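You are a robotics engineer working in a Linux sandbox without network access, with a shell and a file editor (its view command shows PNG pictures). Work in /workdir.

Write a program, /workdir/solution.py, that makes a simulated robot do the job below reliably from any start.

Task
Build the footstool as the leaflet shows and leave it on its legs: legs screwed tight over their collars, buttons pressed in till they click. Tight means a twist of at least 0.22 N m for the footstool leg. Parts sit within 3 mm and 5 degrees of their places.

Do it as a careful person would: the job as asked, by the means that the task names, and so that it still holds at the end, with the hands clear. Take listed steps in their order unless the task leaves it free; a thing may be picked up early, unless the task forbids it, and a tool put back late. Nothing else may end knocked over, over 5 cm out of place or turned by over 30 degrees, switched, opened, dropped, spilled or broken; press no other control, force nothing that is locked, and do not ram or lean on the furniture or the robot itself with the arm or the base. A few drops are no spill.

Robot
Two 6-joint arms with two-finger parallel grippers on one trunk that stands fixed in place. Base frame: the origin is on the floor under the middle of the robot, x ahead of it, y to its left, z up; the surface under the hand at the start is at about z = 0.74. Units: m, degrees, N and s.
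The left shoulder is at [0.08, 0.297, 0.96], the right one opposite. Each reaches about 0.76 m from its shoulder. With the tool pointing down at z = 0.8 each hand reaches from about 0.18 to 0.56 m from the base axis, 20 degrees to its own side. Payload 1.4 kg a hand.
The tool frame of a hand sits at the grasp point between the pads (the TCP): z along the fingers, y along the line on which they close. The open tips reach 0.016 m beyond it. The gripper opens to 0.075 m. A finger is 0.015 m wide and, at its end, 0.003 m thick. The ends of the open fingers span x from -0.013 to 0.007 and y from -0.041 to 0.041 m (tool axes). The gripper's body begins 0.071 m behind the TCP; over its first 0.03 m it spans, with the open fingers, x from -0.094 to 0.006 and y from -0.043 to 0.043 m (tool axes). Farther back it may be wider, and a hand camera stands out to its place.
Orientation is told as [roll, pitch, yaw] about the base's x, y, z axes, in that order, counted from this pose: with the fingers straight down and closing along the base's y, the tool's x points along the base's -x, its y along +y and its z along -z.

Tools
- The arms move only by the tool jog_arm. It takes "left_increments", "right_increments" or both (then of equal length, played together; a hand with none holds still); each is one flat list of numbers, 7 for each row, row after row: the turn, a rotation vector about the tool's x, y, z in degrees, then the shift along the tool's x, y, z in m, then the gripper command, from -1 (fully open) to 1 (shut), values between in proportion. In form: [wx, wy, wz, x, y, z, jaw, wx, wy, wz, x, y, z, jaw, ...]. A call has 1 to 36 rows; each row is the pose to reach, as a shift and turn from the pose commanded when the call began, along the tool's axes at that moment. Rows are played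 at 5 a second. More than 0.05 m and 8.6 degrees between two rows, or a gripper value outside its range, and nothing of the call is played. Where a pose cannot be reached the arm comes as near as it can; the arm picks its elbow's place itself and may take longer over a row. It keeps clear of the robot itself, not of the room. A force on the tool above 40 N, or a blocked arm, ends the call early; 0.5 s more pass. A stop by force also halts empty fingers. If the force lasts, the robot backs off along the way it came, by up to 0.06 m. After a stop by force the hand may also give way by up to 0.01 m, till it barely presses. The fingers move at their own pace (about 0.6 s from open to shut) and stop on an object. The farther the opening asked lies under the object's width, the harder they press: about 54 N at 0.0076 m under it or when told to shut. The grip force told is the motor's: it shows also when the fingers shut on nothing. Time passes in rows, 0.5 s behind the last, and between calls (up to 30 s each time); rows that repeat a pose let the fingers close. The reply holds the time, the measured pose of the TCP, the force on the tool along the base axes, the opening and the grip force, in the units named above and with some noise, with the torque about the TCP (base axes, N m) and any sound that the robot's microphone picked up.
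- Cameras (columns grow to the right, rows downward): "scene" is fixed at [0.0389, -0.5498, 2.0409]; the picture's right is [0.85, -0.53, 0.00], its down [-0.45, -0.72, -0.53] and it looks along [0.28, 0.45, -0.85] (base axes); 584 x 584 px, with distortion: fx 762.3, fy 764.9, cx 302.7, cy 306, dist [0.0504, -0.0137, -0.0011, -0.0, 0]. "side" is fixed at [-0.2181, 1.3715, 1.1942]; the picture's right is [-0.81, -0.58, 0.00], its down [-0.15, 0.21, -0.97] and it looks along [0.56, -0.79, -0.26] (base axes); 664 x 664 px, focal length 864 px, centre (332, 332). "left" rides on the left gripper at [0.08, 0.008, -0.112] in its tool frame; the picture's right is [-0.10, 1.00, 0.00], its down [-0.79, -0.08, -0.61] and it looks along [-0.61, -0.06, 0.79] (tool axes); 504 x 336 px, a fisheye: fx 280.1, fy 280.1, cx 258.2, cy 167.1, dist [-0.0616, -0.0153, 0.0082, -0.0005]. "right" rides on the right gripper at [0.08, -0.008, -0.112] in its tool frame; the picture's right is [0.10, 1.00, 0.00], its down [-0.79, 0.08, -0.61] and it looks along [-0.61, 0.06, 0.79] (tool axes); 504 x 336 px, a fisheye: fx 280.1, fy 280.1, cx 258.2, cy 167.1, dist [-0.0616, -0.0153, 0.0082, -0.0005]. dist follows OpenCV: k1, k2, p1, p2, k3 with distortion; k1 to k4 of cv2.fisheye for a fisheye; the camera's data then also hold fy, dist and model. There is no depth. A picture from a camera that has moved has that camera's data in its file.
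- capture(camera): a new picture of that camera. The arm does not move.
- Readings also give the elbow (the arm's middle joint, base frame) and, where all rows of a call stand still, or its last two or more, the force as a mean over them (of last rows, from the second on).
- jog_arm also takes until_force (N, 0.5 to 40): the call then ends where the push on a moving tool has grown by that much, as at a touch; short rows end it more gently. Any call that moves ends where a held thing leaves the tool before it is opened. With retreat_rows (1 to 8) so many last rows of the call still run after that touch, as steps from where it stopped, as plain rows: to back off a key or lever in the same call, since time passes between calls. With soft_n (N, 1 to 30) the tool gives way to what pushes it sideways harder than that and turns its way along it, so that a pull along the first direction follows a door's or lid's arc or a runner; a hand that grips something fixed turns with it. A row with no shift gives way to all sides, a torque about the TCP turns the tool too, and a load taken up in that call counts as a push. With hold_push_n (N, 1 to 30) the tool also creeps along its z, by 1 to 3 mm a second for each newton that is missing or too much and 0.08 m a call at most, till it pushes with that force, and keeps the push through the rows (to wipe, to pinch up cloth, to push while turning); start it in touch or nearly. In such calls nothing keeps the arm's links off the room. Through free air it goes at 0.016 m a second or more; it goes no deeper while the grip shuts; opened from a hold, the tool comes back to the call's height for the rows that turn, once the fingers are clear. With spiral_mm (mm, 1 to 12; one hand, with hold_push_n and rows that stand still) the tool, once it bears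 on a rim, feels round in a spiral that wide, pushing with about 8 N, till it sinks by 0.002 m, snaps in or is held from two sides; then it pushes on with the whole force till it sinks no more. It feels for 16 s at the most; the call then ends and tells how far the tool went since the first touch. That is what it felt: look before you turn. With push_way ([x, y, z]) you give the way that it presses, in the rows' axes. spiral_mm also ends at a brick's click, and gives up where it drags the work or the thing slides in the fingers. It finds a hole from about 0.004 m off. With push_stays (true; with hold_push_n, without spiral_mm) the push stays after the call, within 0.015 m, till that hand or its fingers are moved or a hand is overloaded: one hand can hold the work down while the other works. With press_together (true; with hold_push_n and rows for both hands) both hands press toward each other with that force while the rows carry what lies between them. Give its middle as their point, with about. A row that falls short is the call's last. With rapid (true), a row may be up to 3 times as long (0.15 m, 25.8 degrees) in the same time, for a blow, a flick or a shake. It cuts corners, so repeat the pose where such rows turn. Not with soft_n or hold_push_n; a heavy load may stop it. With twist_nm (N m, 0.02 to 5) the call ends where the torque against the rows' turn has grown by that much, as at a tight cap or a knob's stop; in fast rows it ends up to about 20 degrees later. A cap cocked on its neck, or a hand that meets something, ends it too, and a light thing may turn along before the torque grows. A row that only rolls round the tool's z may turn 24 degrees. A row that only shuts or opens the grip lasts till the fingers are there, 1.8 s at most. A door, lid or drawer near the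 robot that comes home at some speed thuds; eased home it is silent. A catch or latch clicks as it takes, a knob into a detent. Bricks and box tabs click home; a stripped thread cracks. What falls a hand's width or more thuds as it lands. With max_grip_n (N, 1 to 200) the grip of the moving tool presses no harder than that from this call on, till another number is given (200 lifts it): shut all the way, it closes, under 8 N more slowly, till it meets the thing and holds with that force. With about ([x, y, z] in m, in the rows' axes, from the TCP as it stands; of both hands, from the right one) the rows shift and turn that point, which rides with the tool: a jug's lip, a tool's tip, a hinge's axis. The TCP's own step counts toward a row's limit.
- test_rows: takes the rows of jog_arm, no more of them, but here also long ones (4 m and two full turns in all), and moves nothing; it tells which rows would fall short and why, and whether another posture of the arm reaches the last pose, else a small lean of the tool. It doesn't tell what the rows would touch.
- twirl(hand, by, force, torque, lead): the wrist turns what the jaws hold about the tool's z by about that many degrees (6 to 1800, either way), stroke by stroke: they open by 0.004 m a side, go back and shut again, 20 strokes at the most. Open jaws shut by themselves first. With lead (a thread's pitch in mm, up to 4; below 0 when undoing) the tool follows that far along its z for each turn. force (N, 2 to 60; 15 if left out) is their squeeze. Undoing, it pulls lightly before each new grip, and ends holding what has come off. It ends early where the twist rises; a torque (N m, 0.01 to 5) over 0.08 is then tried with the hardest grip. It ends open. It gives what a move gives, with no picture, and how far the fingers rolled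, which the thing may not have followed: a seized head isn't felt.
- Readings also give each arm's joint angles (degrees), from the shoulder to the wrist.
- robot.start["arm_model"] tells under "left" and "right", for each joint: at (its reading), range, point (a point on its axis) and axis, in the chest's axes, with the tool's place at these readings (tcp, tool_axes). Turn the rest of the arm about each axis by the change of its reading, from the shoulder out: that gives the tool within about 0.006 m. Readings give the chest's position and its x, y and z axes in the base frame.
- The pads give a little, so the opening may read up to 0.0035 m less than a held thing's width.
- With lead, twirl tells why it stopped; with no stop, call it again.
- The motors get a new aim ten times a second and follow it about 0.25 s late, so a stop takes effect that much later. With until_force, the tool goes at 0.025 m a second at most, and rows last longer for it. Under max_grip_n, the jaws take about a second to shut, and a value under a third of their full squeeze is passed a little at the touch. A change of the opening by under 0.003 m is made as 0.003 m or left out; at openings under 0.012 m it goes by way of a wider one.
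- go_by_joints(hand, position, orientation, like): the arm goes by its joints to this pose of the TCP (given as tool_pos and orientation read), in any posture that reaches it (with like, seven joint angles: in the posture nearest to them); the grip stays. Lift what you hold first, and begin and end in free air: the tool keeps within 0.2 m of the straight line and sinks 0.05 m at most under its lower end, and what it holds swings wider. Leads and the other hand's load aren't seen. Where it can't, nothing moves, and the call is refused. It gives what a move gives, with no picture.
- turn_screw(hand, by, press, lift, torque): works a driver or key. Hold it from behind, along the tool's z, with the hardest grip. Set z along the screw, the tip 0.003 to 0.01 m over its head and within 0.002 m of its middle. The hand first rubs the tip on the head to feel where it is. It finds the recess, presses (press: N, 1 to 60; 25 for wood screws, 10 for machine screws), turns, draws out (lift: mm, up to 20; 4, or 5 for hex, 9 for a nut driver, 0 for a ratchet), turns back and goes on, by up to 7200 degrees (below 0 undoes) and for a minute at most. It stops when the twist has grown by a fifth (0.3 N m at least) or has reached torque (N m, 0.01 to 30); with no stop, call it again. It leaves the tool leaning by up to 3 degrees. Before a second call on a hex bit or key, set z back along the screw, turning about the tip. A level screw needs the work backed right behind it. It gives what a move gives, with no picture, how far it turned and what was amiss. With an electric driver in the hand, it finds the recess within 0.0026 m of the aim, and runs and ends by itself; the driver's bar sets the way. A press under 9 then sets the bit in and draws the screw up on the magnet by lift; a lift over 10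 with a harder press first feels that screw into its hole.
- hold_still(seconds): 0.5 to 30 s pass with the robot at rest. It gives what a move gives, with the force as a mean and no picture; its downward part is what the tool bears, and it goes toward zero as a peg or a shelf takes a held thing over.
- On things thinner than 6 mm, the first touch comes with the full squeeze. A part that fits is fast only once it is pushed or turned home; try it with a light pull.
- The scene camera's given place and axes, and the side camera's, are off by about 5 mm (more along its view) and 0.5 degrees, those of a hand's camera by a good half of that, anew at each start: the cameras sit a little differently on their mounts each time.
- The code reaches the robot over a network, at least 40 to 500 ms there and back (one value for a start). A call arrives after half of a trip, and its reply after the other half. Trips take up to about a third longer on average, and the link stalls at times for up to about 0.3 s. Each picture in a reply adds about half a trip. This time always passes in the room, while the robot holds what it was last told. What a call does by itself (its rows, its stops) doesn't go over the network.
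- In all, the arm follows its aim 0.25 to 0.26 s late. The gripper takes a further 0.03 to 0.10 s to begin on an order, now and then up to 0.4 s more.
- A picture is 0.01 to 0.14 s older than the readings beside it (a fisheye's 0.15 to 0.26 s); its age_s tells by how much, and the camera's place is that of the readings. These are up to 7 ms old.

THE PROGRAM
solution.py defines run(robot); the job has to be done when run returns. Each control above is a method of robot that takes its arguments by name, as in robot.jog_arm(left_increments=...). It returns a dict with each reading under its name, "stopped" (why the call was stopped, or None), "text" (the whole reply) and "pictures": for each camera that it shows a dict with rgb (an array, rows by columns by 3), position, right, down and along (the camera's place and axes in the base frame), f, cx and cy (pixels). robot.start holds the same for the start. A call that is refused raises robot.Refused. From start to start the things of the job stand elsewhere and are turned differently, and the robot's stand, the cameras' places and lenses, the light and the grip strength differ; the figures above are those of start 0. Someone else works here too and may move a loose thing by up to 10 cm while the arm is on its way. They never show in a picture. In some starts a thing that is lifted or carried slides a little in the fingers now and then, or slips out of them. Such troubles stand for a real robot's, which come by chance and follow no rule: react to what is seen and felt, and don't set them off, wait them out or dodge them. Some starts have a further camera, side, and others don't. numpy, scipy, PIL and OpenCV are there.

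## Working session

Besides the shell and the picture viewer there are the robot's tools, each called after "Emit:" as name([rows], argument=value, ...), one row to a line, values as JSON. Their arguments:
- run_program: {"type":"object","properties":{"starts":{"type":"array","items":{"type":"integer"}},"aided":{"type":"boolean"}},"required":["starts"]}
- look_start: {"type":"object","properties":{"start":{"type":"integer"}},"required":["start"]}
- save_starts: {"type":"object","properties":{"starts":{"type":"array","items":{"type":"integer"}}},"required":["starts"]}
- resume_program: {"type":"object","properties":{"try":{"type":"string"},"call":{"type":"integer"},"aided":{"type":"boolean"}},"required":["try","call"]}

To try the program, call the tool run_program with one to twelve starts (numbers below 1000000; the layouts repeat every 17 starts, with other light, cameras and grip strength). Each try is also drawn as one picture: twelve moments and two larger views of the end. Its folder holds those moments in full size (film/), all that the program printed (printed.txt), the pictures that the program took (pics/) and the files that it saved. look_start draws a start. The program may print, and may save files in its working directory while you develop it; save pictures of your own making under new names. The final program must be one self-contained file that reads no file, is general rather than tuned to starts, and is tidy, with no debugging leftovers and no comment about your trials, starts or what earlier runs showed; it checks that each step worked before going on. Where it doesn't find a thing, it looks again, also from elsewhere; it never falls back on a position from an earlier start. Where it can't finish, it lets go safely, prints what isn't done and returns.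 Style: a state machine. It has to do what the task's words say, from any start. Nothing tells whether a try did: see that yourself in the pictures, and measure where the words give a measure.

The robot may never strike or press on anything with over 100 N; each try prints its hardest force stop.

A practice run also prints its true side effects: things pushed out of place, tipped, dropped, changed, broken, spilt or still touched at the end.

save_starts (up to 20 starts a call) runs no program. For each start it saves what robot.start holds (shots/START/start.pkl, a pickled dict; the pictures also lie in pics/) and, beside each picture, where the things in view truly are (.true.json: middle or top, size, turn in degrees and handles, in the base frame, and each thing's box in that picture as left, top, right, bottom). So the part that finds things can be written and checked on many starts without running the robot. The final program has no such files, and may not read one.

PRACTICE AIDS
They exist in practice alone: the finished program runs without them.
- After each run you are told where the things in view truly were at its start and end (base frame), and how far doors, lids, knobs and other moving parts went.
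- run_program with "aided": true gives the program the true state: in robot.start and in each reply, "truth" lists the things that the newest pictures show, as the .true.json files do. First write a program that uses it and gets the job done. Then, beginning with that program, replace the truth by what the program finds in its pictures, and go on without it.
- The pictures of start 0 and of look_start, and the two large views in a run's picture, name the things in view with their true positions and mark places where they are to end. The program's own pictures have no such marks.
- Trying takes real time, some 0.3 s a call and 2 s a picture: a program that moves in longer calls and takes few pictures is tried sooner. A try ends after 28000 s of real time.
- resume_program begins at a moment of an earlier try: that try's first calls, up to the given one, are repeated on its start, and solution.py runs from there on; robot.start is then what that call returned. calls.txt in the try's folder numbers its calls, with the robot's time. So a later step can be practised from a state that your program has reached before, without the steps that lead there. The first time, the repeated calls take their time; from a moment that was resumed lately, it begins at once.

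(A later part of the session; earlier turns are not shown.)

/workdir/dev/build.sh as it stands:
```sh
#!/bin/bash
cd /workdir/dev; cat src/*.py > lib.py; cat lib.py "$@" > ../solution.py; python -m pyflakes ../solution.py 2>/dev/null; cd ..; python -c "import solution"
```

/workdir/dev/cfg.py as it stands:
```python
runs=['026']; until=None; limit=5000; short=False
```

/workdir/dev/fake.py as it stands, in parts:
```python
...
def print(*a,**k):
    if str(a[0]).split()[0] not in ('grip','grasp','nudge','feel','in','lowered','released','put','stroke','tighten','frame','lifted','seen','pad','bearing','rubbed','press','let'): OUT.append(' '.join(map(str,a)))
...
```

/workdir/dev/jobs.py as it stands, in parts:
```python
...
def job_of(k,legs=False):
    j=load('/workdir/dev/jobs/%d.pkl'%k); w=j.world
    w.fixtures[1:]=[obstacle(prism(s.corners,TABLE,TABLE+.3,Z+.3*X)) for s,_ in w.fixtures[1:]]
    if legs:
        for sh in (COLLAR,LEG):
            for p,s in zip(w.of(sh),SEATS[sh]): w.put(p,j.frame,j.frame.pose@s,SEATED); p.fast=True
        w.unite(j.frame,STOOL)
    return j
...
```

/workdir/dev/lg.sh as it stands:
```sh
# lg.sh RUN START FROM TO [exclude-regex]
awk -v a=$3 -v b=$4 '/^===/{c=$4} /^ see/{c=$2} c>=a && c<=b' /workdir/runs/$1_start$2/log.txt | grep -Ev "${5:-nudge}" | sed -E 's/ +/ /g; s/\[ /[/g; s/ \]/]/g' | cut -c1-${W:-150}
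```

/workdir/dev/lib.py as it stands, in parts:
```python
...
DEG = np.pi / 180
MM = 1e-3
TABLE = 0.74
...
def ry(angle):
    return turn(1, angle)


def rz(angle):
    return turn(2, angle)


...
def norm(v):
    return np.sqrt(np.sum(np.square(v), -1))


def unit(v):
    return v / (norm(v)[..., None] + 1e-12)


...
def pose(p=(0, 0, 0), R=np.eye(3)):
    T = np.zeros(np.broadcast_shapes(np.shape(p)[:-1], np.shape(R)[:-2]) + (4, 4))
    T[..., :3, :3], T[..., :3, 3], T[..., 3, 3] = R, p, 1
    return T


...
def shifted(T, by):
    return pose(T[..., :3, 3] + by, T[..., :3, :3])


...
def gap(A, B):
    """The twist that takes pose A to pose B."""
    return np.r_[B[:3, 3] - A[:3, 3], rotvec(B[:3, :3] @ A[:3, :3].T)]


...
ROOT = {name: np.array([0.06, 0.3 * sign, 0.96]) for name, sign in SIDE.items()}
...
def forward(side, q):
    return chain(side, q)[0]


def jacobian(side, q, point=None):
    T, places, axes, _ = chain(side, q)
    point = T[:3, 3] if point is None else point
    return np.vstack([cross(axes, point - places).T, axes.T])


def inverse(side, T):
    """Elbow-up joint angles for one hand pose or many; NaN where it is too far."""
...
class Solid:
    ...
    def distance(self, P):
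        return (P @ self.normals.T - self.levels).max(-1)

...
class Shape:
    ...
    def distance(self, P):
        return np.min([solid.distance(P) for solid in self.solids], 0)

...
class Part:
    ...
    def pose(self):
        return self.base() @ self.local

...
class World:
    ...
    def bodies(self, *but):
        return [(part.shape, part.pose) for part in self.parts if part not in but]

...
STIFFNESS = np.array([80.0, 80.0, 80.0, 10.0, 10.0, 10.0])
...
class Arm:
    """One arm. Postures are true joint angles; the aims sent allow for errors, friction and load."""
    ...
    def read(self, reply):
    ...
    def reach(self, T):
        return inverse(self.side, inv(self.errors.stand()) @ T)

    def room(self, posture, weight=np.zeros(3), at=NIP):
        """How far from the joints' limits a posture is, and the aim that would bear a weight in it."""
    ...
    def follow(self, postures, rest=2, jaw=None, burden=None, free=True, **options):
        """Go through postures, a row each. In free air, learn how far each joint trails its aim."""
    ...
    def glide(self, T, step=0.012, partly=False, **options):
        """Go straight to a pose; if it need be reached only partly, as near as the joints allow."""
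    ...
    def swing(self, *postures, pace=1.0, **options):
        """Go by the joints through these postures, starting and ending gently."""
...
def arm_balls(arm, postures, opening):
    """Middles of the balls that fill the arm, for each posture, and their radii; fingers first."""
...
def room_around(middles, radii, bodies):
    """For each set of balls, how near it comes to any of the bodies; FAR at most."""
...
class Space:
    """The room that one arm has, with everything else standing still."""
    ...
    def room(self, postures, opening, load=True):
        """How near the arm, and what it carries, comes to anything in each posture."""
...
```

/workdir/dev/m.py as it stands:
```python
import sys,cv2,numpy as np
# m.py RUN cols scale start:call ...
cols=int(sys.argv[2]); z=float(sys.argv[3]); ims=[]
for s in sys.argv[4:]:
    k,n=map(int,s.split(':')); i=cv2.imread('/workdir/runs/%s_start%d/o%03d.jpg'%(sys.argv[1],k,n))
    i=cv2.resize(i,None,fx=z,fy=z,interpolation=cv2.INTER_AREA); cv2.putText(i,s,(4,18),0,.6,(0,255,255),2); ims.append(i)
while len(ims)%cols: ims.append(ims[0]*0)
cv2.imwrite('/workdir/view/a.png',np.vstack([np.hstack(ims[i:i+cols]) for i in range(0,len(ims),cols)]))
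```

```bash
cd /workdir/dev; python - <<'E'
exec(open('/workdir/dev/jobs.py').read())
j=job_of(0)
for p in j.world.parts: print(p,end='; ')
print(j.world.table.corners[:6,:2])
for a in j.arms:
  S=Space(j.world,a,alone=True)
  for pitch in (-30,-65):
    best=[]
    for x in np.arange(.3,.75,.02):
      for y in np.arange(-.7,.8,.02):
        d=np.array([x,y,0])-ROOT[a.side]; r=np.hypot(*d[:2])
        if not .57<r<.61 or j.world.table.distance(np.array([x,y,.75]))>-.05: continue
        T=pose([x,y,TABLE+.04],rz(np.arctan2(d[1],d[0]))@ry(pitch*DEG))
        S.bodies=j.world.bodies()+j.world.fixtures
        m,rad=arm_balls(a,a.reach(T[None]),0.02)
        best.append((room_around(m,rad,S.bodies)[0],x,y))
    print(a.side,pitch,np.round(sorted(best)[-3:],3).tolist())
E
```

```text
frame at [0.455, 0.345, 0.753]; button rack at [0.37, 0.045, 0.749]; slat at [0.283, 0.518, 0.746]; slat at [0.302, 0.246, 0.746]; leg at [0.254, 0.033, 0.805]; leg at [0.696, -0.149, 0.806]; leg at [0.62, 0.391, 0.805]; leg at [0.656, 0.217, 0.805]; pad at [0.491, 0.625, 0.772]; button at [0.369, -0.089, 0.758]; button at [0.471, -0.09, 0.758]; button at [0.581, 0.019, 0.758]; button at [0.418, -0.14, 0.758]; button at [0.527, 0.095, 0.758]; button at [0.507, 0.166, 0.758]; button at [0.451, 0.149, 0.758]; collar at [0.612, 0.111, 0.744]; collar at [0.682, 0.078, 0.744]; collar at [0.663, -0.061, 0.744]; collar at [0.501, 0.033, 0.744]; button at [0.485, 0.035, 0.766]; [[ 0.92 -0.22]
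 [ 0.93 -0.13]
 [ 0.93  0.11]
 [ 0.87  0.61]
 [ 0.84  0.66]
 [ 0.77  0.76]]
right -30 [[0.031, 0.6, -0.08], [0.037, 0.6, -0.1], [0.042, 0.58, -0.06]]
right -65 [[0.03, 0.62, -0.12], [0.036, 0.62, -0.14], [0.041, 0.62, -0.16]]
left -30 [[0.06, 0.62, 0.54], [0.06, 0.66, 0.2], [0.06, 0.66, 0.4]]
left -65 [[0.009, 0.6, 0.04], [0.01, 0.6, 0.02], [0.013, 0.62, 0.06]]
```

```bash
cd /workdir/dev; cat > x_block.py <<'E'

def experiment(job,state):
    a=job.arms[0]
    def report(tag):
        g=gap(forward(a.side,a.q),forward(a.side,a.aim)); builtins.print(tag,'%.0f/%.1f'%(norm(g[:3])/MM,norm(g[3:])/DEG),end='; ')
    def press(T,F,rows,**o):
        q=a.q.copy()
        try: a.follow([a.reach(T)]*rows,burden=F*Z,free=False,**o); report(F); return True
        except Trouble as e:
            g=gap(forward(a.side,q),forward(a.side,LAST[0])); builtins.print('BLOCK' if 'blocked' in str(e) else e,F,'%.0f/%.1f'%(norm(g[:3])/MM,norm(g[3:])/DEG),str(e)[35:45]); return False
    LAST=[0]; old=Arm.lose_step
    def ls(s): LAST[0]=s.aim.copy(); old(s)
    Arm.lose_step=ls
    for x,pitch in ((.6,-30),(.6,-68),(.36,-10)):
        T=pose([x,-.15 if x>.5 else -.18,TABLE+.012],rz(.25)@ry(pitch*DEG))
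        for mode in ('steps','once'):
            builtins.print('\n',x,pitch,mode)
            a.burden=np.zeros(3)
            a.swing(a.reach(shifted(T,.08*Z)),jaw=0.); a.glide(shifted(T,-.006*Z),free=False); T1=a.pose
            for F in np.arange(4,31,1.5):
                if not press(T1,F,3): break
                if mode=='once': a.follow([a.reach(T1)]*2,burden=0*Z,free=False,rest=0)
        a.burden=np.zeros(3); a.swing(a.reach(shifted(T,.12*Z)))
E
bash build.sh t_dev.py x_block.py
```

```text
(no output)
```

Emit:
run_program(starts=[0], aided=true)

```text
start 0: the program ran to its end; ended at 70 s after 40 calls; force stops 1, the hardest at 44 N; side effects: none; picture: runs/027_start0/film.png
truly, at the start (base frame, m): footstool frame middle [0.456, 0.343, 0.762], turned -91.0 degrees; leg collar middle [0.611, 0.11, 0.744], turned -1.0 degrees; leg collar middle [0.661, -0.061, 0.744], turned 50.0 degrees; leg collar middle [0.5, 0.032, 0.744], turned -95.0 degrees; leg collar middle [0.681, 0.077, 0.744], turned 32.0 degrees; footstool slat middle [0.284, 0.518, 0.746], turned 0.0 degrees; footstool slat middle [0.303, 0.245, 0.746], turned -178.0 degrees; footstool pad middle [0.493, 0.625, 0.767], turned 2.0 degrees; footstool leg middle [0.621, 0.389, 0.805], turned 129.0 degrees; footstool leg middle [0.694, -0.149, 0.805], turned -124.0 degrees; footstool leg middle [0.254, 0.033, 0.805], turned 136.0 degrees; footstool leg middle [0.656, 0.216, 0.805], turned -62.0 degrees; footstool button middle [0.47, -0.09, 0.751], turned 74.0 degrees; footstool button middle [0.418, -0.139, 0.751], turned 122.0 degrees; footstool button middle [0.507, 0.166, 0.751], turned -121.0 degrees; footstool button middle [0.451, 0.148, 0.751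], turned 149.0 degrees
truly, at the end (base frame, m): footstool frame middle [0.456, 0.343, 0.762], turned -91.0 degrees; leg collar middle [0.611, 0.11, 0.744], turned -1.0 degrees; leg collar middle [0.661, -0.061, 0.744], turned 50.0 degrees; leg collar middle [0.5, 0.032, 0.744], turned -95.0 degrees; leg collar middle [0.681, 0.077, 0.744], turned 32.0 degrees; footstool slat middle [0.284, 0.518, 0.746], turned 0.0 degrees; footstool slat middle [0.303, 0.245, 0.746], turned -178.0 degrees; footstool pad middle [0.493, 0.625, 0.767], turned 2.0 degrees; footstool leg middle [0.621, 0.389, 0.805], turned 129.0 degrees; footstool leg middle [0.694, -0.149, 0.805], turned -124.0 degrees; footstool leg middle [0.254, 0.033, 0.805], turned 136.0 degrees; footstool leg middle [0.656, 0.216, 0.805], turned -62.0 degrees; footstool button middle [0.47, -0.09, 0.751], turned 74.0 degrees; footstool button middle [0.418, -0.139, 0.751], turned 122.0 degrees; footstool button middle [0.507, 0.166, 0.751], turned -121.0 degrees; footstool button middle [0.451, 0.148, 0.751], turned 149.0 degrees

 0.6 -30 steps
4.0 48/6.8; 5.5 59/8.4; 7.0 69/10.1; 8.5 79/11.6; 10.0 89/13.4; 11.5 81/13.0; 13.0 110/16.8; 14.5 106/15.8; 16.0 111/17.9; 17.5 125/19.2; BLOCK 19.0 131/20.7 in row 5 (

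 0.6 -30 once
4.0 49/7.0; 5.5 58/8.6; 7.0 70/10.4; 8.5 81/12.2; 10.0 77/12.1; 11.5 87/13.7; 13.0 96/14.8; 14.5 120/18.5; 16.0 117/18.3; BLOCK 17.5 148/23.0 in row 6 (

 0.6 -68 steps
^^^^^^^^^^^^^^^^^^^^^^^^^^^^^^^^^^^^^^^^^^^^^^^^^^^^
  File "solution.py", line 1498, in follow
    self.send(aims + aims[-1:] * rest, [*jaws] + [jaws[-1]] * rest, **options)
    ~~~~~~~~~^^^^^^^^^^^^^^^^^^^^^^^^^^^^^^^^^^^^^^^^^^^^^^^^^^^^^^^^^^^^^^^^^
  File "solution.py", line 1468, in send
    raise Trouble(f"the {self.side} arm was stopped: {self.reply['stopped'] or 'out of reach'}")
<run_path>.Trouble: the right arm was stopped: stopped in row 9 (right hand): the force on the tool passed its limit at 44 N (the readings are from after the stop); the commanded pose is now the measured one

ended None t 69.5 real 63 cpu 1
```

```bash
cd /workdir/dev; cat > x_block.py <<'E'

def experiment(job,state):
    a=job.arms[1]
    def report(tag):
        g=gap(forward(a.side,a.q),forward(a.side,a.aim)); builtins.print('%.0f/%.1f F%.0f'%(norm(g[:3])/MM,norm(g[3:])/DEG,norm(a.force)),end='; ')
    def press(T,F,rows,**o):
        try: a.follow([a.reach(T)]*rows,burden=F*Z,free=False,**o); report(F); return True
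        except Trouble as e:
            g=gap(forward(a.side,a.q),forward(a.side,LAST[0])); builtins.print('BLOCK' if 'blocked' in str(e) else e,F,'%.0f/%.1f'%(norm(g[:3])/MM,norm(g[3:])/DEG),str(e)[33:43],(LAST[0]-a.q)/DEG,a.q/DEG); return False
    LAST=[0]; old=Arm.lose_step
    def ls(s): LAST[0]=s.aim.copy(); old(s)
    Arm.lose_step=ls
    for p,pitch in (([.75,.49,TABLE+.012],-50),([.36,.6,TABLE+.072],-80),([.47,.62,TABLE+.074],0)):
        d=p-ROOT['left']; T=pose(p,rz(np.arctan2(d[1],d[0]))@ry(pitch*DEG)@rz(np.pi/2*bool(pitch)))
        if a.room(a.reach(T))<0: builtins.print('no',p,a.reach(T)/DEG); continue
        for mode,o in (('steps',{}),('once',dict(rest=0)),('rapid',dict(rapid=True))):
            builtins.print('\n',pitch,mode)
            a.burden=np.zeros(3)
            try: a.swing(a.reach(shifted(T,.08*Z)),jaw=0.); a.glide(shifted(T,-.006*Z),free=False); T1=a.pose
            except Trouble as e: builtins.print(str(e)[:90]); continue
            for F in np.arange(4,31,1.5 if pitch else 3):
                if not press(T1,F,5 if mode=='once' else 2,**o): break
                if mode=='once': a.follow([a.reach(T1)]*2,burden=0*Z,free=False,rest=0)
        a.burden=np.zeros(3); a.swing(a.reach(shifted(T,.2*Z-.1*unit(d)*(p[0]>.7))))
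E
bash build.sh t_dev.py x_block.py
```

```text
(no output)
```

Emit:
run_program(starts=[0], aided=true)

```text
start 0: the program ran to its end; ended at 0 s after 0 calls; force stops 0; side effects: none; picture: runs/028_start0/film.png
truly, at the start (base frame, m): footstool frame middle [0.456, 0.343, 0.762], turned -91.0 degrees; leg collar middle [0.611, 0.11, 0.744], turned -1.0 degrees; leg collar middle [0.661, -0.061, 0.744], turned 50.0 degrees; leg collar middle [0.5, 0.032, 0.744], turned -95.0 degrees; leg collar middle [0.681, 0.077, 0.744], turned 32.0 degrees; footstool slat middle [0.284, 0.518, 0.746], turned 0.0 degrees; footstool slat middle [0.303, 0.245, 0.746], turned -178.0 degrees; footstool pad middle [0.493, 0.625, 0.767], turned 2.0 degrees; footstool leg middle [0.621, 0.389, 0.805], turned 129.0 degrees; footstool leg middle [0.694, -0.149, 0.805], turned -124.0 degrees; footstool leg middle [0.254, 0.033, 0.805], turned 136.0 degrees; footstool leg middle [0.656, 0.216, 0.805], turned -62.0 degrees; footstool button middle [0.47, -0.09, 0.751], turned 74.0 degrees; footstool button middle [0.418, -0.139, 0.751], turned 122.0 degrees; footstool button middle [0.507, 0.166, 0.751], turned -121.0 degrees; footstool button middle [0.451, 0.148, 0.751], turned 149.0 degrees
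truly, at the end (base frame, m): footstool frame middle [0.456, 0.343, 0.762], turned -91.0 degrees; leg collar middle [0.611, 0.11, 0.744], turned -1.0 degrees; leg collar middle [0.661, -0.061, 0.744], turned 50.0 degrees; leg collar middle [0.5, 0.032, 0.744], turned -95.0 degrees; leg collar middle [0.681, 0.077, 0.744], turned 32.0 degrees; footstool slat middle [0.284, 0.518, 0.746], turned 0.0 degrees; footstool slat middle [0.303, 0.245, 0.746], turned -178.0 degrees; footstool pad middle [0.493, 0.625, 0.767], turned 2.0 degrees; footstool leg middle [0.621, 0.389, 0.805], turned 129.0 degrees; footstool leg middle [0.694, -0.149, 0.805], turned -124.0 degrees; footstool leg middle [0.254, 0.033, 0.805], turned 136.0 degrees; footstool leg middle [0.656, 0.216, 0.805], turned -62.0 degrees; footstool button middle [0.47, -0.09, 0.751], turned 74.0 degrees; footstool button middle [0.418, -0.139, 0.751], turned 122.0 degrees; footstool button middle [0.507, 0.166, 0.751], turned -121.0 degrees; footstool button middle [0.451, 0.148, 0.751], turned 149.0 degrees
no [0.75, 0.49, 0.752] [ 19.72  95.54 -73.82 -70.88  -3.14  87.01]
no [0.36, 0.6, 0.8119999999999999] [  54.89   58.25   57.87 -195.4    -9.62   87.61]
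no [0.47, 0.62, 0.814] [37.96   nan   nan   nan  0.49  0.02]
ended None t 0.0 real 0 cpu 1
```

```bash
cd /workdir/dev; sed -i 's/(\[.75,.49,TABLE+.012\],-50),(\[.36,.6,TABLE+.072\],-80),(\[.47,.62,TABLE+.074\],0)/([.72,.475,TABLE+.012],-52),([.42,.62,TABLE+.07],-60),([.4,.58,TABLE+.074],0)/' x_block.py; python - <<'E'
exec(open('/workdir/dev/jobs.py').read())
for p,pitch in (([.72,.475,TABLE+.012],-52),([.42,.62,TABLE+.07],-60),([.4,.58,TABLE+.074],0)):
    d=p-ROOT['left']; T=pose(p,rz(np.arctan2(d[1],d[0]))@ry(pitch*DEG)@rz(np.pi/2*bool(pitch))); q=inverse('left',T); J=jacobian('left',q)
    g=J@(J[2]/STIFFNESS); print(q/DEG,norm(g[:3])/MM,norm(g[3:])/DEG)
E
bash build.sh t_dev.py x_block.py
```

```text
[ 19.41  75.83 -32.46 -95.28  -3.59  87.19] 12.595782875602795 1.8335458270628198
[  49.06   38.84   43.78 -142.41   -6.43   86.27] 9.163448289652134 1.6882255446275438
[ 39.47  55.72 -29.51 -26.21  -0.     0.  ] 2.9503052949613133 0.19391844178393428
```

Emit:
run_program(starts=[0], aided=true)

```text
start 0: the program ran to its end; ended at 165 s after 97 calls; force stops 0; side effects: stool pad is still touched; picture: runs/029_start0/film.png
truly, at the start (base frame, m): footstool frame middle [0.456, 0.343, 0.762], turned -91.0 degrees; leg collar middle [0.611, 0.11, 0.744], turned -1.0 degrees; leg collar middle [0.661, -0.061, 0.744], turned 50.0 degrees; leg collar middle [0.5, 0.032, 0.744], turned -95.0 degrees; leg collar middle [0.681, 0.077, 0.744], turned 32.0 degrees; footstool slat middle [0.284, 0.518, 0.746], turned 0.0 degrees; footstool slat middle [0.303, 0.245, 0.746], turned -178.0 degrees; footstool pad middle [0.493, 0.625, 0.767], turned 2.0 degrees; footstool leg middle [0.621, 0.389, 0.805], turned 129.0 degrees; footstool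 leg middle [0.694, -0.149, 0.805], turned -124.0 degrees; footstool leg middle [0.254, 0.033, 0.805], turned 136.0 degrees; footstool leg middle [0.656, 0.216, 0.805], turned -62.0 degrees; footstool button middle [0.47, -0.09, 0.751], turned 74.0 degrees; footstool button middle [0.418, -0.139, 0.751], turned 122.0 degrees; footstool button middle [0.507, 0.166, 0.751], turned -121.0 degrees; footstool button middle [0.451, 0.148, 0.751], turned 149.0 degrees
truly, at the end (base frame, m): footstool frame middle [0.456, 0.343, 0.762], turned -91.0 degrees; leg collar middle [0.611, 0.11, 0.744], turned -1.0 degrees; leg collar middle [0.661, -0.061, 0.744], turned 50.0 degrees; leg collar middle [0.5, 0.032, 0.744], turned -95.0 degrees; leg collar middle [0.681, 0.077, 0.744], turned 32.0 degrees; footstool slat middle [0.284, 0.518, 0.746], turned 0.0 degrees; footstool slat middle [0.303, 0.245, 0.746], turned -178.0 degrees; footstool pad middle [0.492, 0.624, 0.769], turned 2.0 degrees; footstool leg middle [0.621, 0.388, 0.805], turned 128.0 degrees; footstool leg middle [0.694, -0.149, 0.805], turned -124.0 degrees; footstool leg middle [0.254, 0.033, 0.805], turned 136.0 degrees; footstool leg middle [0.656, 0.216, 0.805], turned -62.0 degrees; footstool button middle [0.47, -0.09, 0.751], turned 74.0 degrees; footstool button middle [0.418, -0.139, 0.751], turned 122.0 degrees; footstool button middle [0.507, 0.166, 0.751], turned -121.0 degrees; footstool button middle [0.451, 0.148, 0.751], turned 149.0 degrees

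 -52 steps
BLOCK 4.0 84/11.2  in row 4  [ 0.29  3.55  2.08  5.37  1.75 -2.1 ] [  19.51   74.06  -35.05 -100.22   -6.11   90.61]

 -52 once
71/9.6 F7; 78/10.3 F7; 79/10.7 F7; BLOCK 8.5 111/15.9  in row 6  [-0.28  4.7   2.41  8.74  1.4   0.28] [ 19.44  74.56 -34.89 -95.69  -3.7   87.39]

 -52 rapid
69/9.4 F7; 80/11.2 F9; BLOCK 7.0 101/13.9  in row 4  [-0.19  4.53  1.86  6.66  2.5  -4.9 ] [ 19.42  73.33 -34.39 -95.69  -4.6   93.52]

 -60 steps
33/6.1 F5; 29/6.4 F2; 53/10.3 F4; 54/11.1 F4; 68/13.6 F7; 81/16.2 F8; BLOCK 13.0 100/19.6  in row 4  [ 0.04  3.07  1.6  14.81  3.01 -1.83] [  49.43   40.61   43.11 -141.8    -6.32   85.41]

 -60 once
45/8.2 F6; 58/10.7 F4; 73/13.5 F8; 87/15.9 F10; 99/18.4 F13; BLOCK 11.5 119/22.3  in row 6  [-0.07  4.69  2.32 15.14  2.92 -2.64] [  49.22   40.99   43.89 -143.7    -6.5    85.29]

 -60 rapid
40/7.4 F7; 38/8.0 F5; 63/12.2 F6; 76/14.6 F6; BLOCK 10.0 94/18.0  in row 4  [-0.13  2.13  2.79 13.    2.5  -1.65] [  49.21   41.     43.39 -143.2    -5.8    85.69]

 0 steps
25/1.7 F10; 28/0.6 F11; 38/1.0 F13; 51/2.7 F18; 54/1.2 F19; 69/3.5 F25; 78/3.9 F26; 86/4.5 F29; 88/3.0 F30; 
 0 once
21/0.8 F6; 29/1.3 F8; 37/1.6 F11; 46/2.2 F15; 51/1.7 F16; 60/2.1 F20; 73/3.8 F24; 77/2.6 F26; 85/3.0 F29; 
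 0 rapid
  r = _umath_linalg.det(a, signature=signature)
rm/_rotation.pyx", line 1159, in scipy.spatial.transform._rotation.Rotation.from_matrix
    u, s, vh = gufunc(a, signature=signature)
               ~~~~~~^^^^^^^^^^^^^^^^^^^^^^^^
    raise LinAlgError("SVD did not converge")
numpy.linalg.LinAlgError: SVD did not converge

ended None t 165.2 real 191 cpu 1
```

```bash
cd /workdir/dev; bash lg.sh 026 8 1024 1047 'nudge|STOP'; echo; bash lg.sh 026 9 662 684 'nudge|STOP'; echo; bash lg.sh 026 11 750 800 'nudge|STOP'; grep -h '^rest' ../runs/026_*/log.txt
```

```text
 see 1027 r [0.24 0.39 0.8] 
grasp miss [0.87 -2.51 -3.09]
grip 0.0481 58.6
lifted [-1.36 18.33 32.39 -18.03 -0.5 -1.06] [4.7 7.2 -6.9] [0.98 -0.91 0.5 1.44 -0.29 0.1]
 see 1039 r [0.38 -0.33 -0.56] pad:0.80/13
seen [-30.09 70.65 71.82 -9.81 -12.82 23.08]
pad: as it sits in the hand, the pad at [0.479, 0.52, 0.844] cannot be brought to [0.51 0.12 0.95]
=== pad call 1040 t 1893 cpu 85
pad: as it sits in the hand, the pad at [0.479, 0.519, 0.864] cannot be brought to [0.51 0.45 0.77]
=== pad call 1042 t 1895 cpu 85
pad: as it sits in the hand, the pad at [0.465, 0.534, 0.899] cannot be brought to [0.51 0.45 0.77]
=== pad call 1044 t 1899 cpu 85
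pad: as it sits in the hand, the pad at [0.464, 0.532, 0.903] cannot be brought to [0.51 0.45 0.77]
=== pad call 1046 t 1901 cpu 85
pad: the right arm was stopped: stopped in row 4 (right hand): the arm was blocked; the commanded pose is now the measured one

 see 666 l [0.15 -0.08 0.22] 
released [0.73 0.26 -0.03 0.25 -0.24 0.15] 
=== slats call 667 t 1474 cpu 54
=== pad call 668 t 1476 cpu 54
fetch pad at [0.43, 0.586, 0.772] left cost 2.8 pitch 74 False
 see 670 l [0.29 0.54 1.53] 
grasp miss [-8.9 2.36 -0.68]
grip 0.0462 52.5
lifted [-13.21 21.42 39.89 -16.23 -9.09 0.4] [4.7 0.1 -6.1] [0.25 -0.07 -0.63 0.17 -0.3 0.19]
 see 680 l [-0.03 -0.41 -0.74] pad:0.69/2
slid 0.6851851851851852 0.6851851851851852 [-3.15 -0.71 1.59 -2.96 1.94 -1.34] 0.0443
seen [-16.28 19.33 38.52 -19.36 -7.33 1.84]
pad: as it sits in the hand, the pad at [0.414, 0.605, 0.811] cannot be brought to [0.42 0.19 0.95]
=== pad call 681 t 1504 cpu 55
pad: as it sits in the hand, the pad at [0.414, 0.606, 0.829] cannot be brought to [0.43 0.59 0.77]
=== pad call 683 t 1507 cpu 55
pad: as it sits in the hand, the pad at [0.413, 0.606, 0.852] cannot be brought to [0.43 0.59 0.77]

 see 751 l [-0.47 -0.8 0.34] pad:0.72/6
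slid 0.72 0.72 [-42.87 3.64 16.73 0.28 17.06 -1.13] 0.0439
pad [-38.05 -7.17 42.4 8.67 0.17 -18.61] [-1.6 0.3 -3.1] true [-37. -2. 84.] yaw -21 tilt 10
 see 755 l [0.64 0.84 0.11] pad:0.72/1
slid 0.7162162162162162 0.7162162162162162 [-44.32 4.26 18.06 0.62 17.14 -1.24] 0.0439
pad [-0.05 -0.15 28.46 2.24 0.88 0.58] [-0.8 0.6 -3.5] true [2. 5. 70.] yaw -2 tilt 3
 see 758 l [-0.04 -0.11 0.11] pad:0.78/0
slid 0.7777777777777778 0.7777777777777778 [-44.34 4.05 18.25 0.51 17.13 -1.24] 0.0439
pad [0.06 -0.52 19.48 2.13 0.56 0.01] [-1.5 0.2 -3.9] true [2. 5. 61.] yaw -2 tilt 3
pad [0.81 -1.56 11.67 0.92 1.55 -0.1] [-4. 1.1 2.7] true [1. 3. 53.] yaw -2 tilt 3
pad [-0.42 -2.43 11.5 0.75 1.86 0.19] [1.8 1.6 -4.4] true [1. 3. 53.] yaw -2 tilt 3
pad [-0.02 -2.18 11.21 0.64 2.05 0.39] [0.8 1.4 -3.5] true [1. 3. 53.] yaw -2 tilt 3
pad [0.56 -1.85 11.44 0.63 1.98 -0.13] [0.4 0. -3.9] true [1. 3. 53.] yaw -2 tilt 3
pad [0.81 -0.65 11.85 1.18 1.23 -0.6] [2.4 0. -3.6] true [1. 4. 53.] yaw -3 tilt 3
 see 766 l [-0.14 -0.01 -0.14] pad:0.75/2
slid 0.7534246575342466 0.7534246575342466 [-45.11 3.4 19.1 0.24 17.15 -1.04] 0.0439
pad [-1.75 0.23 11.37 -2.21 3.16 -0.27] [-5.8 0. 12.1] true [1. 5. 51.] yaw -2 tilt 5
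 see 768 l [0.24 0.27 0.18] pad:0.71/0
slid 0.7123287671232876 0.9864864864864865 [-42.16 3.5 22.25 1.64 19.15 -0.73] 0.0439
pad [0.46 4.32 24.54 3.23 1.71 -1.49] [0.5 1.2 -7.] true [4. 5. 65.] yaw -1 tilt 3
 see 772 l [-0.05 0.01 -0.04] pad:0.99/0
pad [-0.68 -2.21 24.26 1.05 3.14 -0.14] [0.8 0.2 -6.7] true [3. -1. 65.] yaw 0 tilt 3
pad: the left arm cannot reach [0.42 0.26 0.95]
=== pad call 773 t 1646 cpu 60
 see 776 l [-0.01 -0.33 -0.04] pad:1.00/0
put down [0.32 6.51 0.81 3.41 -0.39 -0.27] [-0.2 -1.4 -2.6]
let down 8 [4.18 5.19 12.18 0.74 9.17 0.82] [-0.4 0.2 2.6]
 see 788 l [0.6 -0.24 -0.27] 
released [-20.46 1.94 0.19 0.05 0.05 5.46] 
fetch pad at [0.307, 0.608, 0.773] left cost 3.4 pitch 72 False
 see 793 l [-0.14 0.28 -0.1] 
grasp miss [-0.97 -3.57 1.58]
grip 0.0447 54.2
lifted [23.95 -1.67 52.4 4.61 17.96 0.62] [0.7 0.2 -6.8] [-0.21 -0.13 0.22 -1.15 0.06 -0.15]
rest 3.3101845157900778 [0.3  0.52 0.47 2.02]
rest 8.795914350920985 [2.13 1.7  0.44 4.53]
rest 3.801656271889665 [0.59 0.54 0.64 2.03]
rest 3.1748870898133656 [0.21 0.47 0.58 1.91]
rest 4.864160751446483 [0.5  0.68 0.61 3.08]
rest 11.630787057518841 [1.32 0.56 0.53 9.22]
rest 7.1334742600097165 [0.33 0.49 3.49 2.83]
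```

```bash
cd /workdir/dev; for k in 3 11 13 15 16 8; do echo "-- $k"; awk '/^===/{s=$2} s=="pad"' ../runs/026_start$k/log.txt | grep -E '^(===|fetch|grasp miss|grip|seen|pad:|shift)' | sed -E 's/ +/ /g; s/\[ /[/g; s/ \]/]/g' | cut -c1-110; done; python m.py 026 3 0.5 8:1027 8:1039 9:680 11:751 11:768 11:772
```

```text
-- 3
=== pad call 752 t 1548 cpu 50
fetch pad at [0.381, 0.449, 0.773] left cost 3.1 pitch 71 False
grasp miss [0.15 -3.91 1.72]
grip 0.0444 53.9
seen [12.55 -12.05 56.32 9.52 13.14 -2.84]
-- 11
=== pad call 735 t 1560 cpu 55
fetch pad at [0.327, 0.6, 0.772] left cost 2.0 pitch 72 False
grasp miss [2.71 -15.79 0.89]
grip 0.0458 53.4
seen [19.85 -8.09 46.56 6.5 13.16 1.51]
pad: the left arm cannot reach [0.42 0.26 0.95]
=== pad call 773 t 1646 cpu 60
fetch pad at [0.307, 0.608, 0.773] left cost 3.4 pitch 72 False
grasp miss [-0.97 -3.57 1.58]
grip 0.0447 54.2
seen [22.14 -3.01 58.56 5.31 14.34 0.44]
-- 13
=== pad call 890 t 1740 cpu 71
fetch pad at [0.392, 0.491, 0.772] left cost 4.3 pitch 71 False
grasp miss [1.49 -4.97 2.17]
grip 0.0453 58.8
seen [23.6 6.16 47.09 -0.19 17.1 3.15]
-- 15
=== pad call 828 t 1500 cpu 60
fetch pad at [0.405, 0.501, 0.773] left cost 2.0 pitch 71 False
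grasp miss [-0.49 -5.22 0.93]
grip 0.0451 58.3
seen [18.11 -0.87 55.9 5.9 14.68 -1.66]
pad: the dowels of the pad at [0.465, 0.132, 0.956] do not go in
=== pad call 929 t 1689 cpu 64
fetch pad at [0.399, 0.511, 0.773] left cost 2.9 pitch 71 False
grasp miss [-1.86 -8.98 0.47]
grip 0.0451 57.4
seen [18.62 -3.67 56.27 5.27 15.32 -0.77]
pad: the pad at [0.456, 0.123, 1.001] has slid far in the fingers
=== pad call 962 t 1746 cpu 66
fetch pad at [0.425, 0.504, 0.773] left cost 3.3 pitch 71 False
grasp miss [-1.11 -10.31 1.42]
grip 0.0451 57.1
seen [21.37 5.65 55.57 8.33 14.79 -2.01]
pad: the dowels of the pad at [0.466, 0.13, 0.962] do not go in
=== pad call 1088 t 1983 cpu 71
fetch pad at [0.424, 0.519, 0.773] left cost 3.8 pitch 71 False
grasp miss [-0.99 -2.47 1.36]
grip 0.0448 57.9
seen [17.78 0.18 58.44 6.2 14.67 -1.18]
-- 16
=== pad call 708 t 1295 cpu 47
fetch pad at [0.403, 0.652, 0.772] left cost 1.9 pitch 72 False
grasp miss [0.16 -3.29 0.63]
grip 0.0451 54.5
seen [23.78 12.21 46.27 3.58 18.36 5.59]
-- 8
=== pad call 1023 t 1858 cpu 84
fetch pad at [0.509, 0.45, 0.772] right cost 8.9 pitch 76 False
grasp miss [0.87 -2.51 -3.09]
grip 0.0481 58.6
seen [-30.09 70.65 71.82 -9.81 -12.82 23.08]
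pad: as it sits in the hand, the pad at [0.479, 0.52, 0.844] cannot be brought to [0.51 0.12 0.95]
=== pad call 1040 t 1893 cpu 85
pad: as it sits in the hand, the pad at [0.479, 0.519, 0.864] cannot be brought to [0.51 0.45 0.77]
=== pad call 1042 t 1895 cpu 85
pad: as it sits in the hand, the pad at [0.465, 0.534, 0.899] cannot be brought to [0.51 0.45 0.77]
=== pad call 1044 t 1899 cpu 85
pad: as it sits in the hand, the pad at [0.464, 0.532, 0.903] cannot be brought to [0.51 0.45 0.77]
=== pad call 1046 t 1901 cpu 85
pad: the right arm was stopped: stopped in row 4 (right hand): the arm was blocked; the commanded pose is now 
=== pad call 1048 t 1905 cpu 85
pad: the right arm was stopped: stopped in row 6 (right hand): the arm was blocked; the commanded pose is now 
=== pad call 1051 t 1909 cpu 85
pad: the right arm was stopped: stopped in row 6 (right hand): the arm was blocked; the commanded pose is now 
=== pad call 1054 t 1914 cpu 85
pad: the right arm was stopped: stopped in row 6 (right hand): the arm was blocked; the commanded pose is now 
=== pad call 1057 t 1918 cpu 85
pad: the right arm was stopped: stopped in row 6 (right hand): the arm was blocked; the commanded pose is now 
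```

View /workdir/view/a.png

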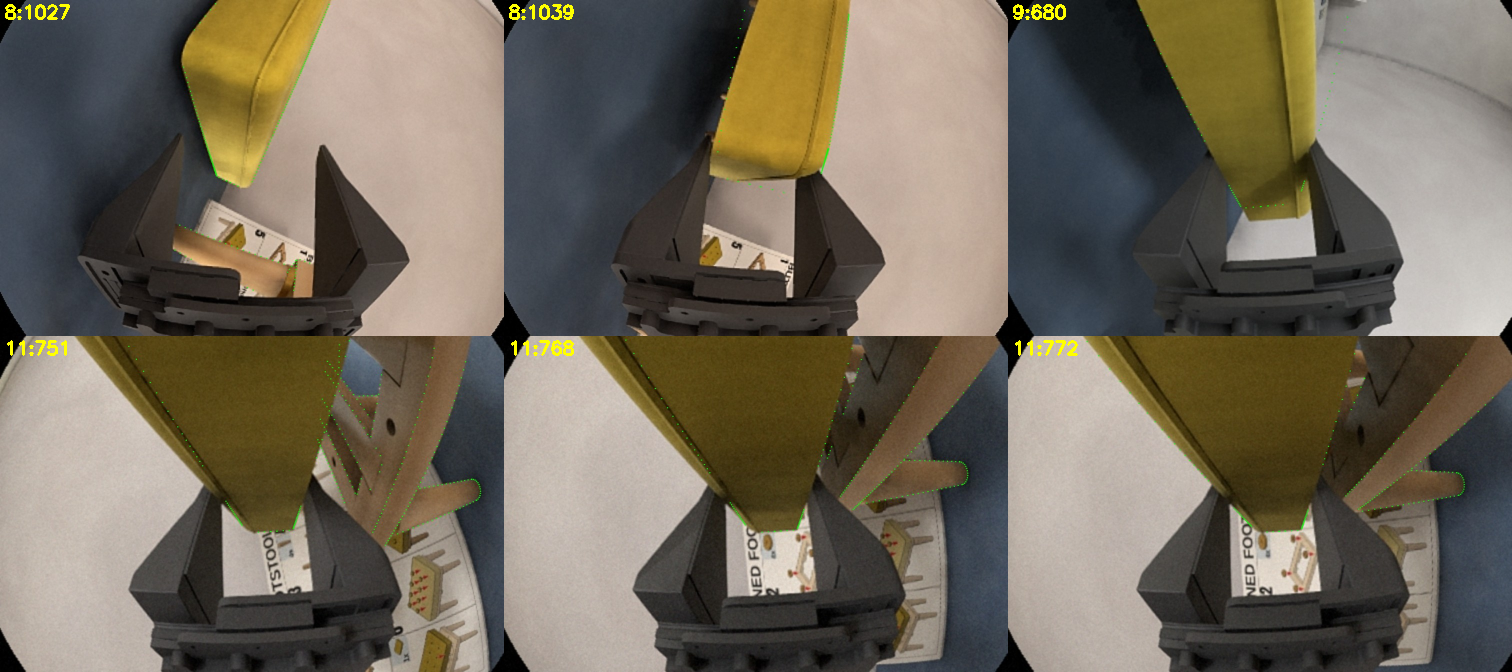

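```bash
cd /workdir/dev; bash lg.sh 026 15 840 905 'nudge|STOP|^ see' | cut -c1-110 | awk 'NR<48'; echo; bash lg.sh 026 15 1098 1135 'nudge|STOP|^ see' | cut -c1-110 | head -16
```

```text
seen [18.11 -0.87 55.9 5.9 14.68 -1.66]
slid 0.5581395348837209 1.0 [12.72 3.71 -5.9 2.15 -7.43 -0.21] 0.0438
pad [28.04 5.46 47.85 5.76 3.56 10.4] [2.8 1.2 -4.9] true [22. 2. 91.] yaw 11 tilt 5
pad [-0.49 -1.33 32.59 1.57 0.72 -0.3] [1.9 0.4 -5.9] true [-7. -4. 75.] yaw 0 tilt 0
pad [-0.7 -1.24 23.3 1.99 0.41 -0.28] [1.1 -0.6 -3.4] true [-7. -4. 66.] yaw 0 tilt 0
pad [2.44 -0.99 11.91 2.45 -1.06 0.34] [-2.1 -0.2 -2.9] true [-3. -4. 55.] yaw 1 tilt 2
pad [-1.37 -2.3 11.15 2.24 -1.11 0.23] [3.3 0.2 -4.8] true [-7. -7. 54.] yaw 0 tilt 2
pad [-0.5 -2.38 7.82 1.94 0.26 0.11] [-2.3 -0.8 -2.5] true [-7. -7. 51.] yaw 0 tilt 0
pad [1.31 -1.44 8.47 1.9 0.01 -0.29] [-2.7 -0.7 -2.9] true [-5. -6. 52.] yaw 0 tilt 1
pad [4.01 -1.03 8.56 2.04 -0.15 0.] [1.5 -0.3 -5.3] true [-1. -5. 52.] yaw 0 tilt 1
pad [1.13 -1.54 9.88 -0.15 0.54 -0.04] [-3.1 -2. 0.9] true [-4. -5. 53.] yaw 0 tilt 2
pad [-1.92 -2.54 30.84 2.03 -0.63 -0.11] [2.1 0.7 -5.2] true [-8. -5. 74.] yaw 0 tilt 1
pad [-0.24 -1.21 35.38 2.29 -1.48 -0.16] [1.8 -0.3 -6.1] true [-6. -4. 78.] yaw 0 tilt 2
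pad [0. -0.99 23.05 2.07 0.38 -0.14] [0.1 -0.9 -3.2] true [-6. -4. 66.] yaw 0 tilt 0
pad [0.65 -0.7 8.07 1.89 0.31 -0.14] [-3.4 -0.9 -0.9] true [-5. -3. 51.] yaw 0 tilt 0
pad [-2.87 -3.79 10.09 2.06 -0.64 0.04] [2.5 0.6 -6.2] true [-8. -7. 53.] yaw 0 tilt 1
pad [-0.9 -3.25 9.24 1.97 -0.17 0.01] [1. -0.2 -2.5] true [-7. -6. 52.] yaw 0 tilt 1
pad [4.88 -0.39 10.32 2.31 -0.58 -0.02] [0.3 0.3 -4.8] true [-1. -3. 53.] yaw 0 tilt 1
pad [7.16 2.27 11.19 2.34 -1.06 0.14] [2.4 0. -5.9] true [2. 0. 54.] yaw 0 tilt 2
pad [4.34 1.42 9.6 -0.61 1.2 0.25] [-2.1 -1.3 1.6] true [-1. -2. 53.] yaw 1 tilt 2
pad [1.2 0.21 32.23 2.22 -1.01 0.04] [3.1 1.2 -5.4] true [-5. -2. 75.] yaw 0 tilt 2
pad [-0.32 -1.38 34.07 2.22 -0.91 -0.18] [1.5 1. -6.3] true [-6. -4. 77.] yaw 0 tilt 2
pad [-0.91 -2. 23.05 1.79 0.5 -0.24] [0.1 -0.3 -2.1] true [-7. -5. 66.] yaw 0 tilt 0
pad [-1.16 -1.85 7.77 1.89 0.49 -0.15] [-3.2 -1. -2.2] true [-8. -5. 51.] yaw 0 tilt 0
pad [-4.93 -2.81 9. 2. -0.36 -0.2] [3.9 0.9 -4.6] true [-12. -6. 52.] yaw 0 tilt 1
pad [-3.88 -2.5 7.86 1.65 0.88 -0.18] [0.4 0.5 0.4] true [-11. -7. 51.] yaw 0 tilt 0
pad [1.17 -1. 7.75 1.74 0.71 -0.26] [-1.2 0.2 -1.5] true [-6. -4. 51.] yaw 0 tilt 0
pad [2.2 -0.47 9.27 2.04 -0.38 -0.24] [2.5 1.5 -7.2] true [-4. -3. 52.] yaw 0 tilt 1

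released [-7.11 7.33 0.04 -0.02 0.03 -0.96] 
fetch pad at [0.424, 0.519, 0.773] left cost 3.8 pitch 71 False
grasp miss [-0.99 -2.47 1.36]
grip 0.0448 57.9
lifted [21.71 3.98 53.52 6.11 17.78 1.26] [2.1 2.8 -6.4] [0.46 -1.27 -0.33 3. 0.02 -2.98]
seen [17.78 0.18 58.44 6.2 14.67 -1.18]
pad [2.64 3.51 55.95 1.59 -0.19 0.46] [-1.4 -0.3 -3.3] true [3. 4. 96.] yaw 0 tilt 1
pad [1.77 -0.84 30.4 2.17 -0.14 0.11] [2.8 0.8 -6.6] true [3. 0. 71.] yaw 0 tilt 2
pad [0.84 -1.07 19.51 1.3 2.2 -0.05] [0.9 0.5 -1.9] true [2. -1. 60.] yaw 0 tilt 3
pad [0.97 -1.2 12.36 2.1 -0.3 0.06] [0.1 0.6 -0.3] true [2. -1. 53.] yaw 0 tilt 2
pad [-1.49 -2.03 11.87 2.09 -0.82 0.1] [3.4 0.6 -3.9] true [0. -1. 52.] yaw 0 tilt 2
pad [-1.5 -2.08 8.46 2.03 0.12 0.18] [4.7 1.3 -4.8] true [0. -1. 49.] yaw 0 tilt 2
pad [1.19 -0.68 7.51 1.83 0.79 0.07] [2.9 -1.3 -5.7] true [1. -1. 48.] yaw 0 tilt 2
pad [0.91 -0.48 7.53 1.88 0.86 -0.27] [3.6 0.6 -5.4] true [1. -1. 48.] yaw 0 tilt 2
```

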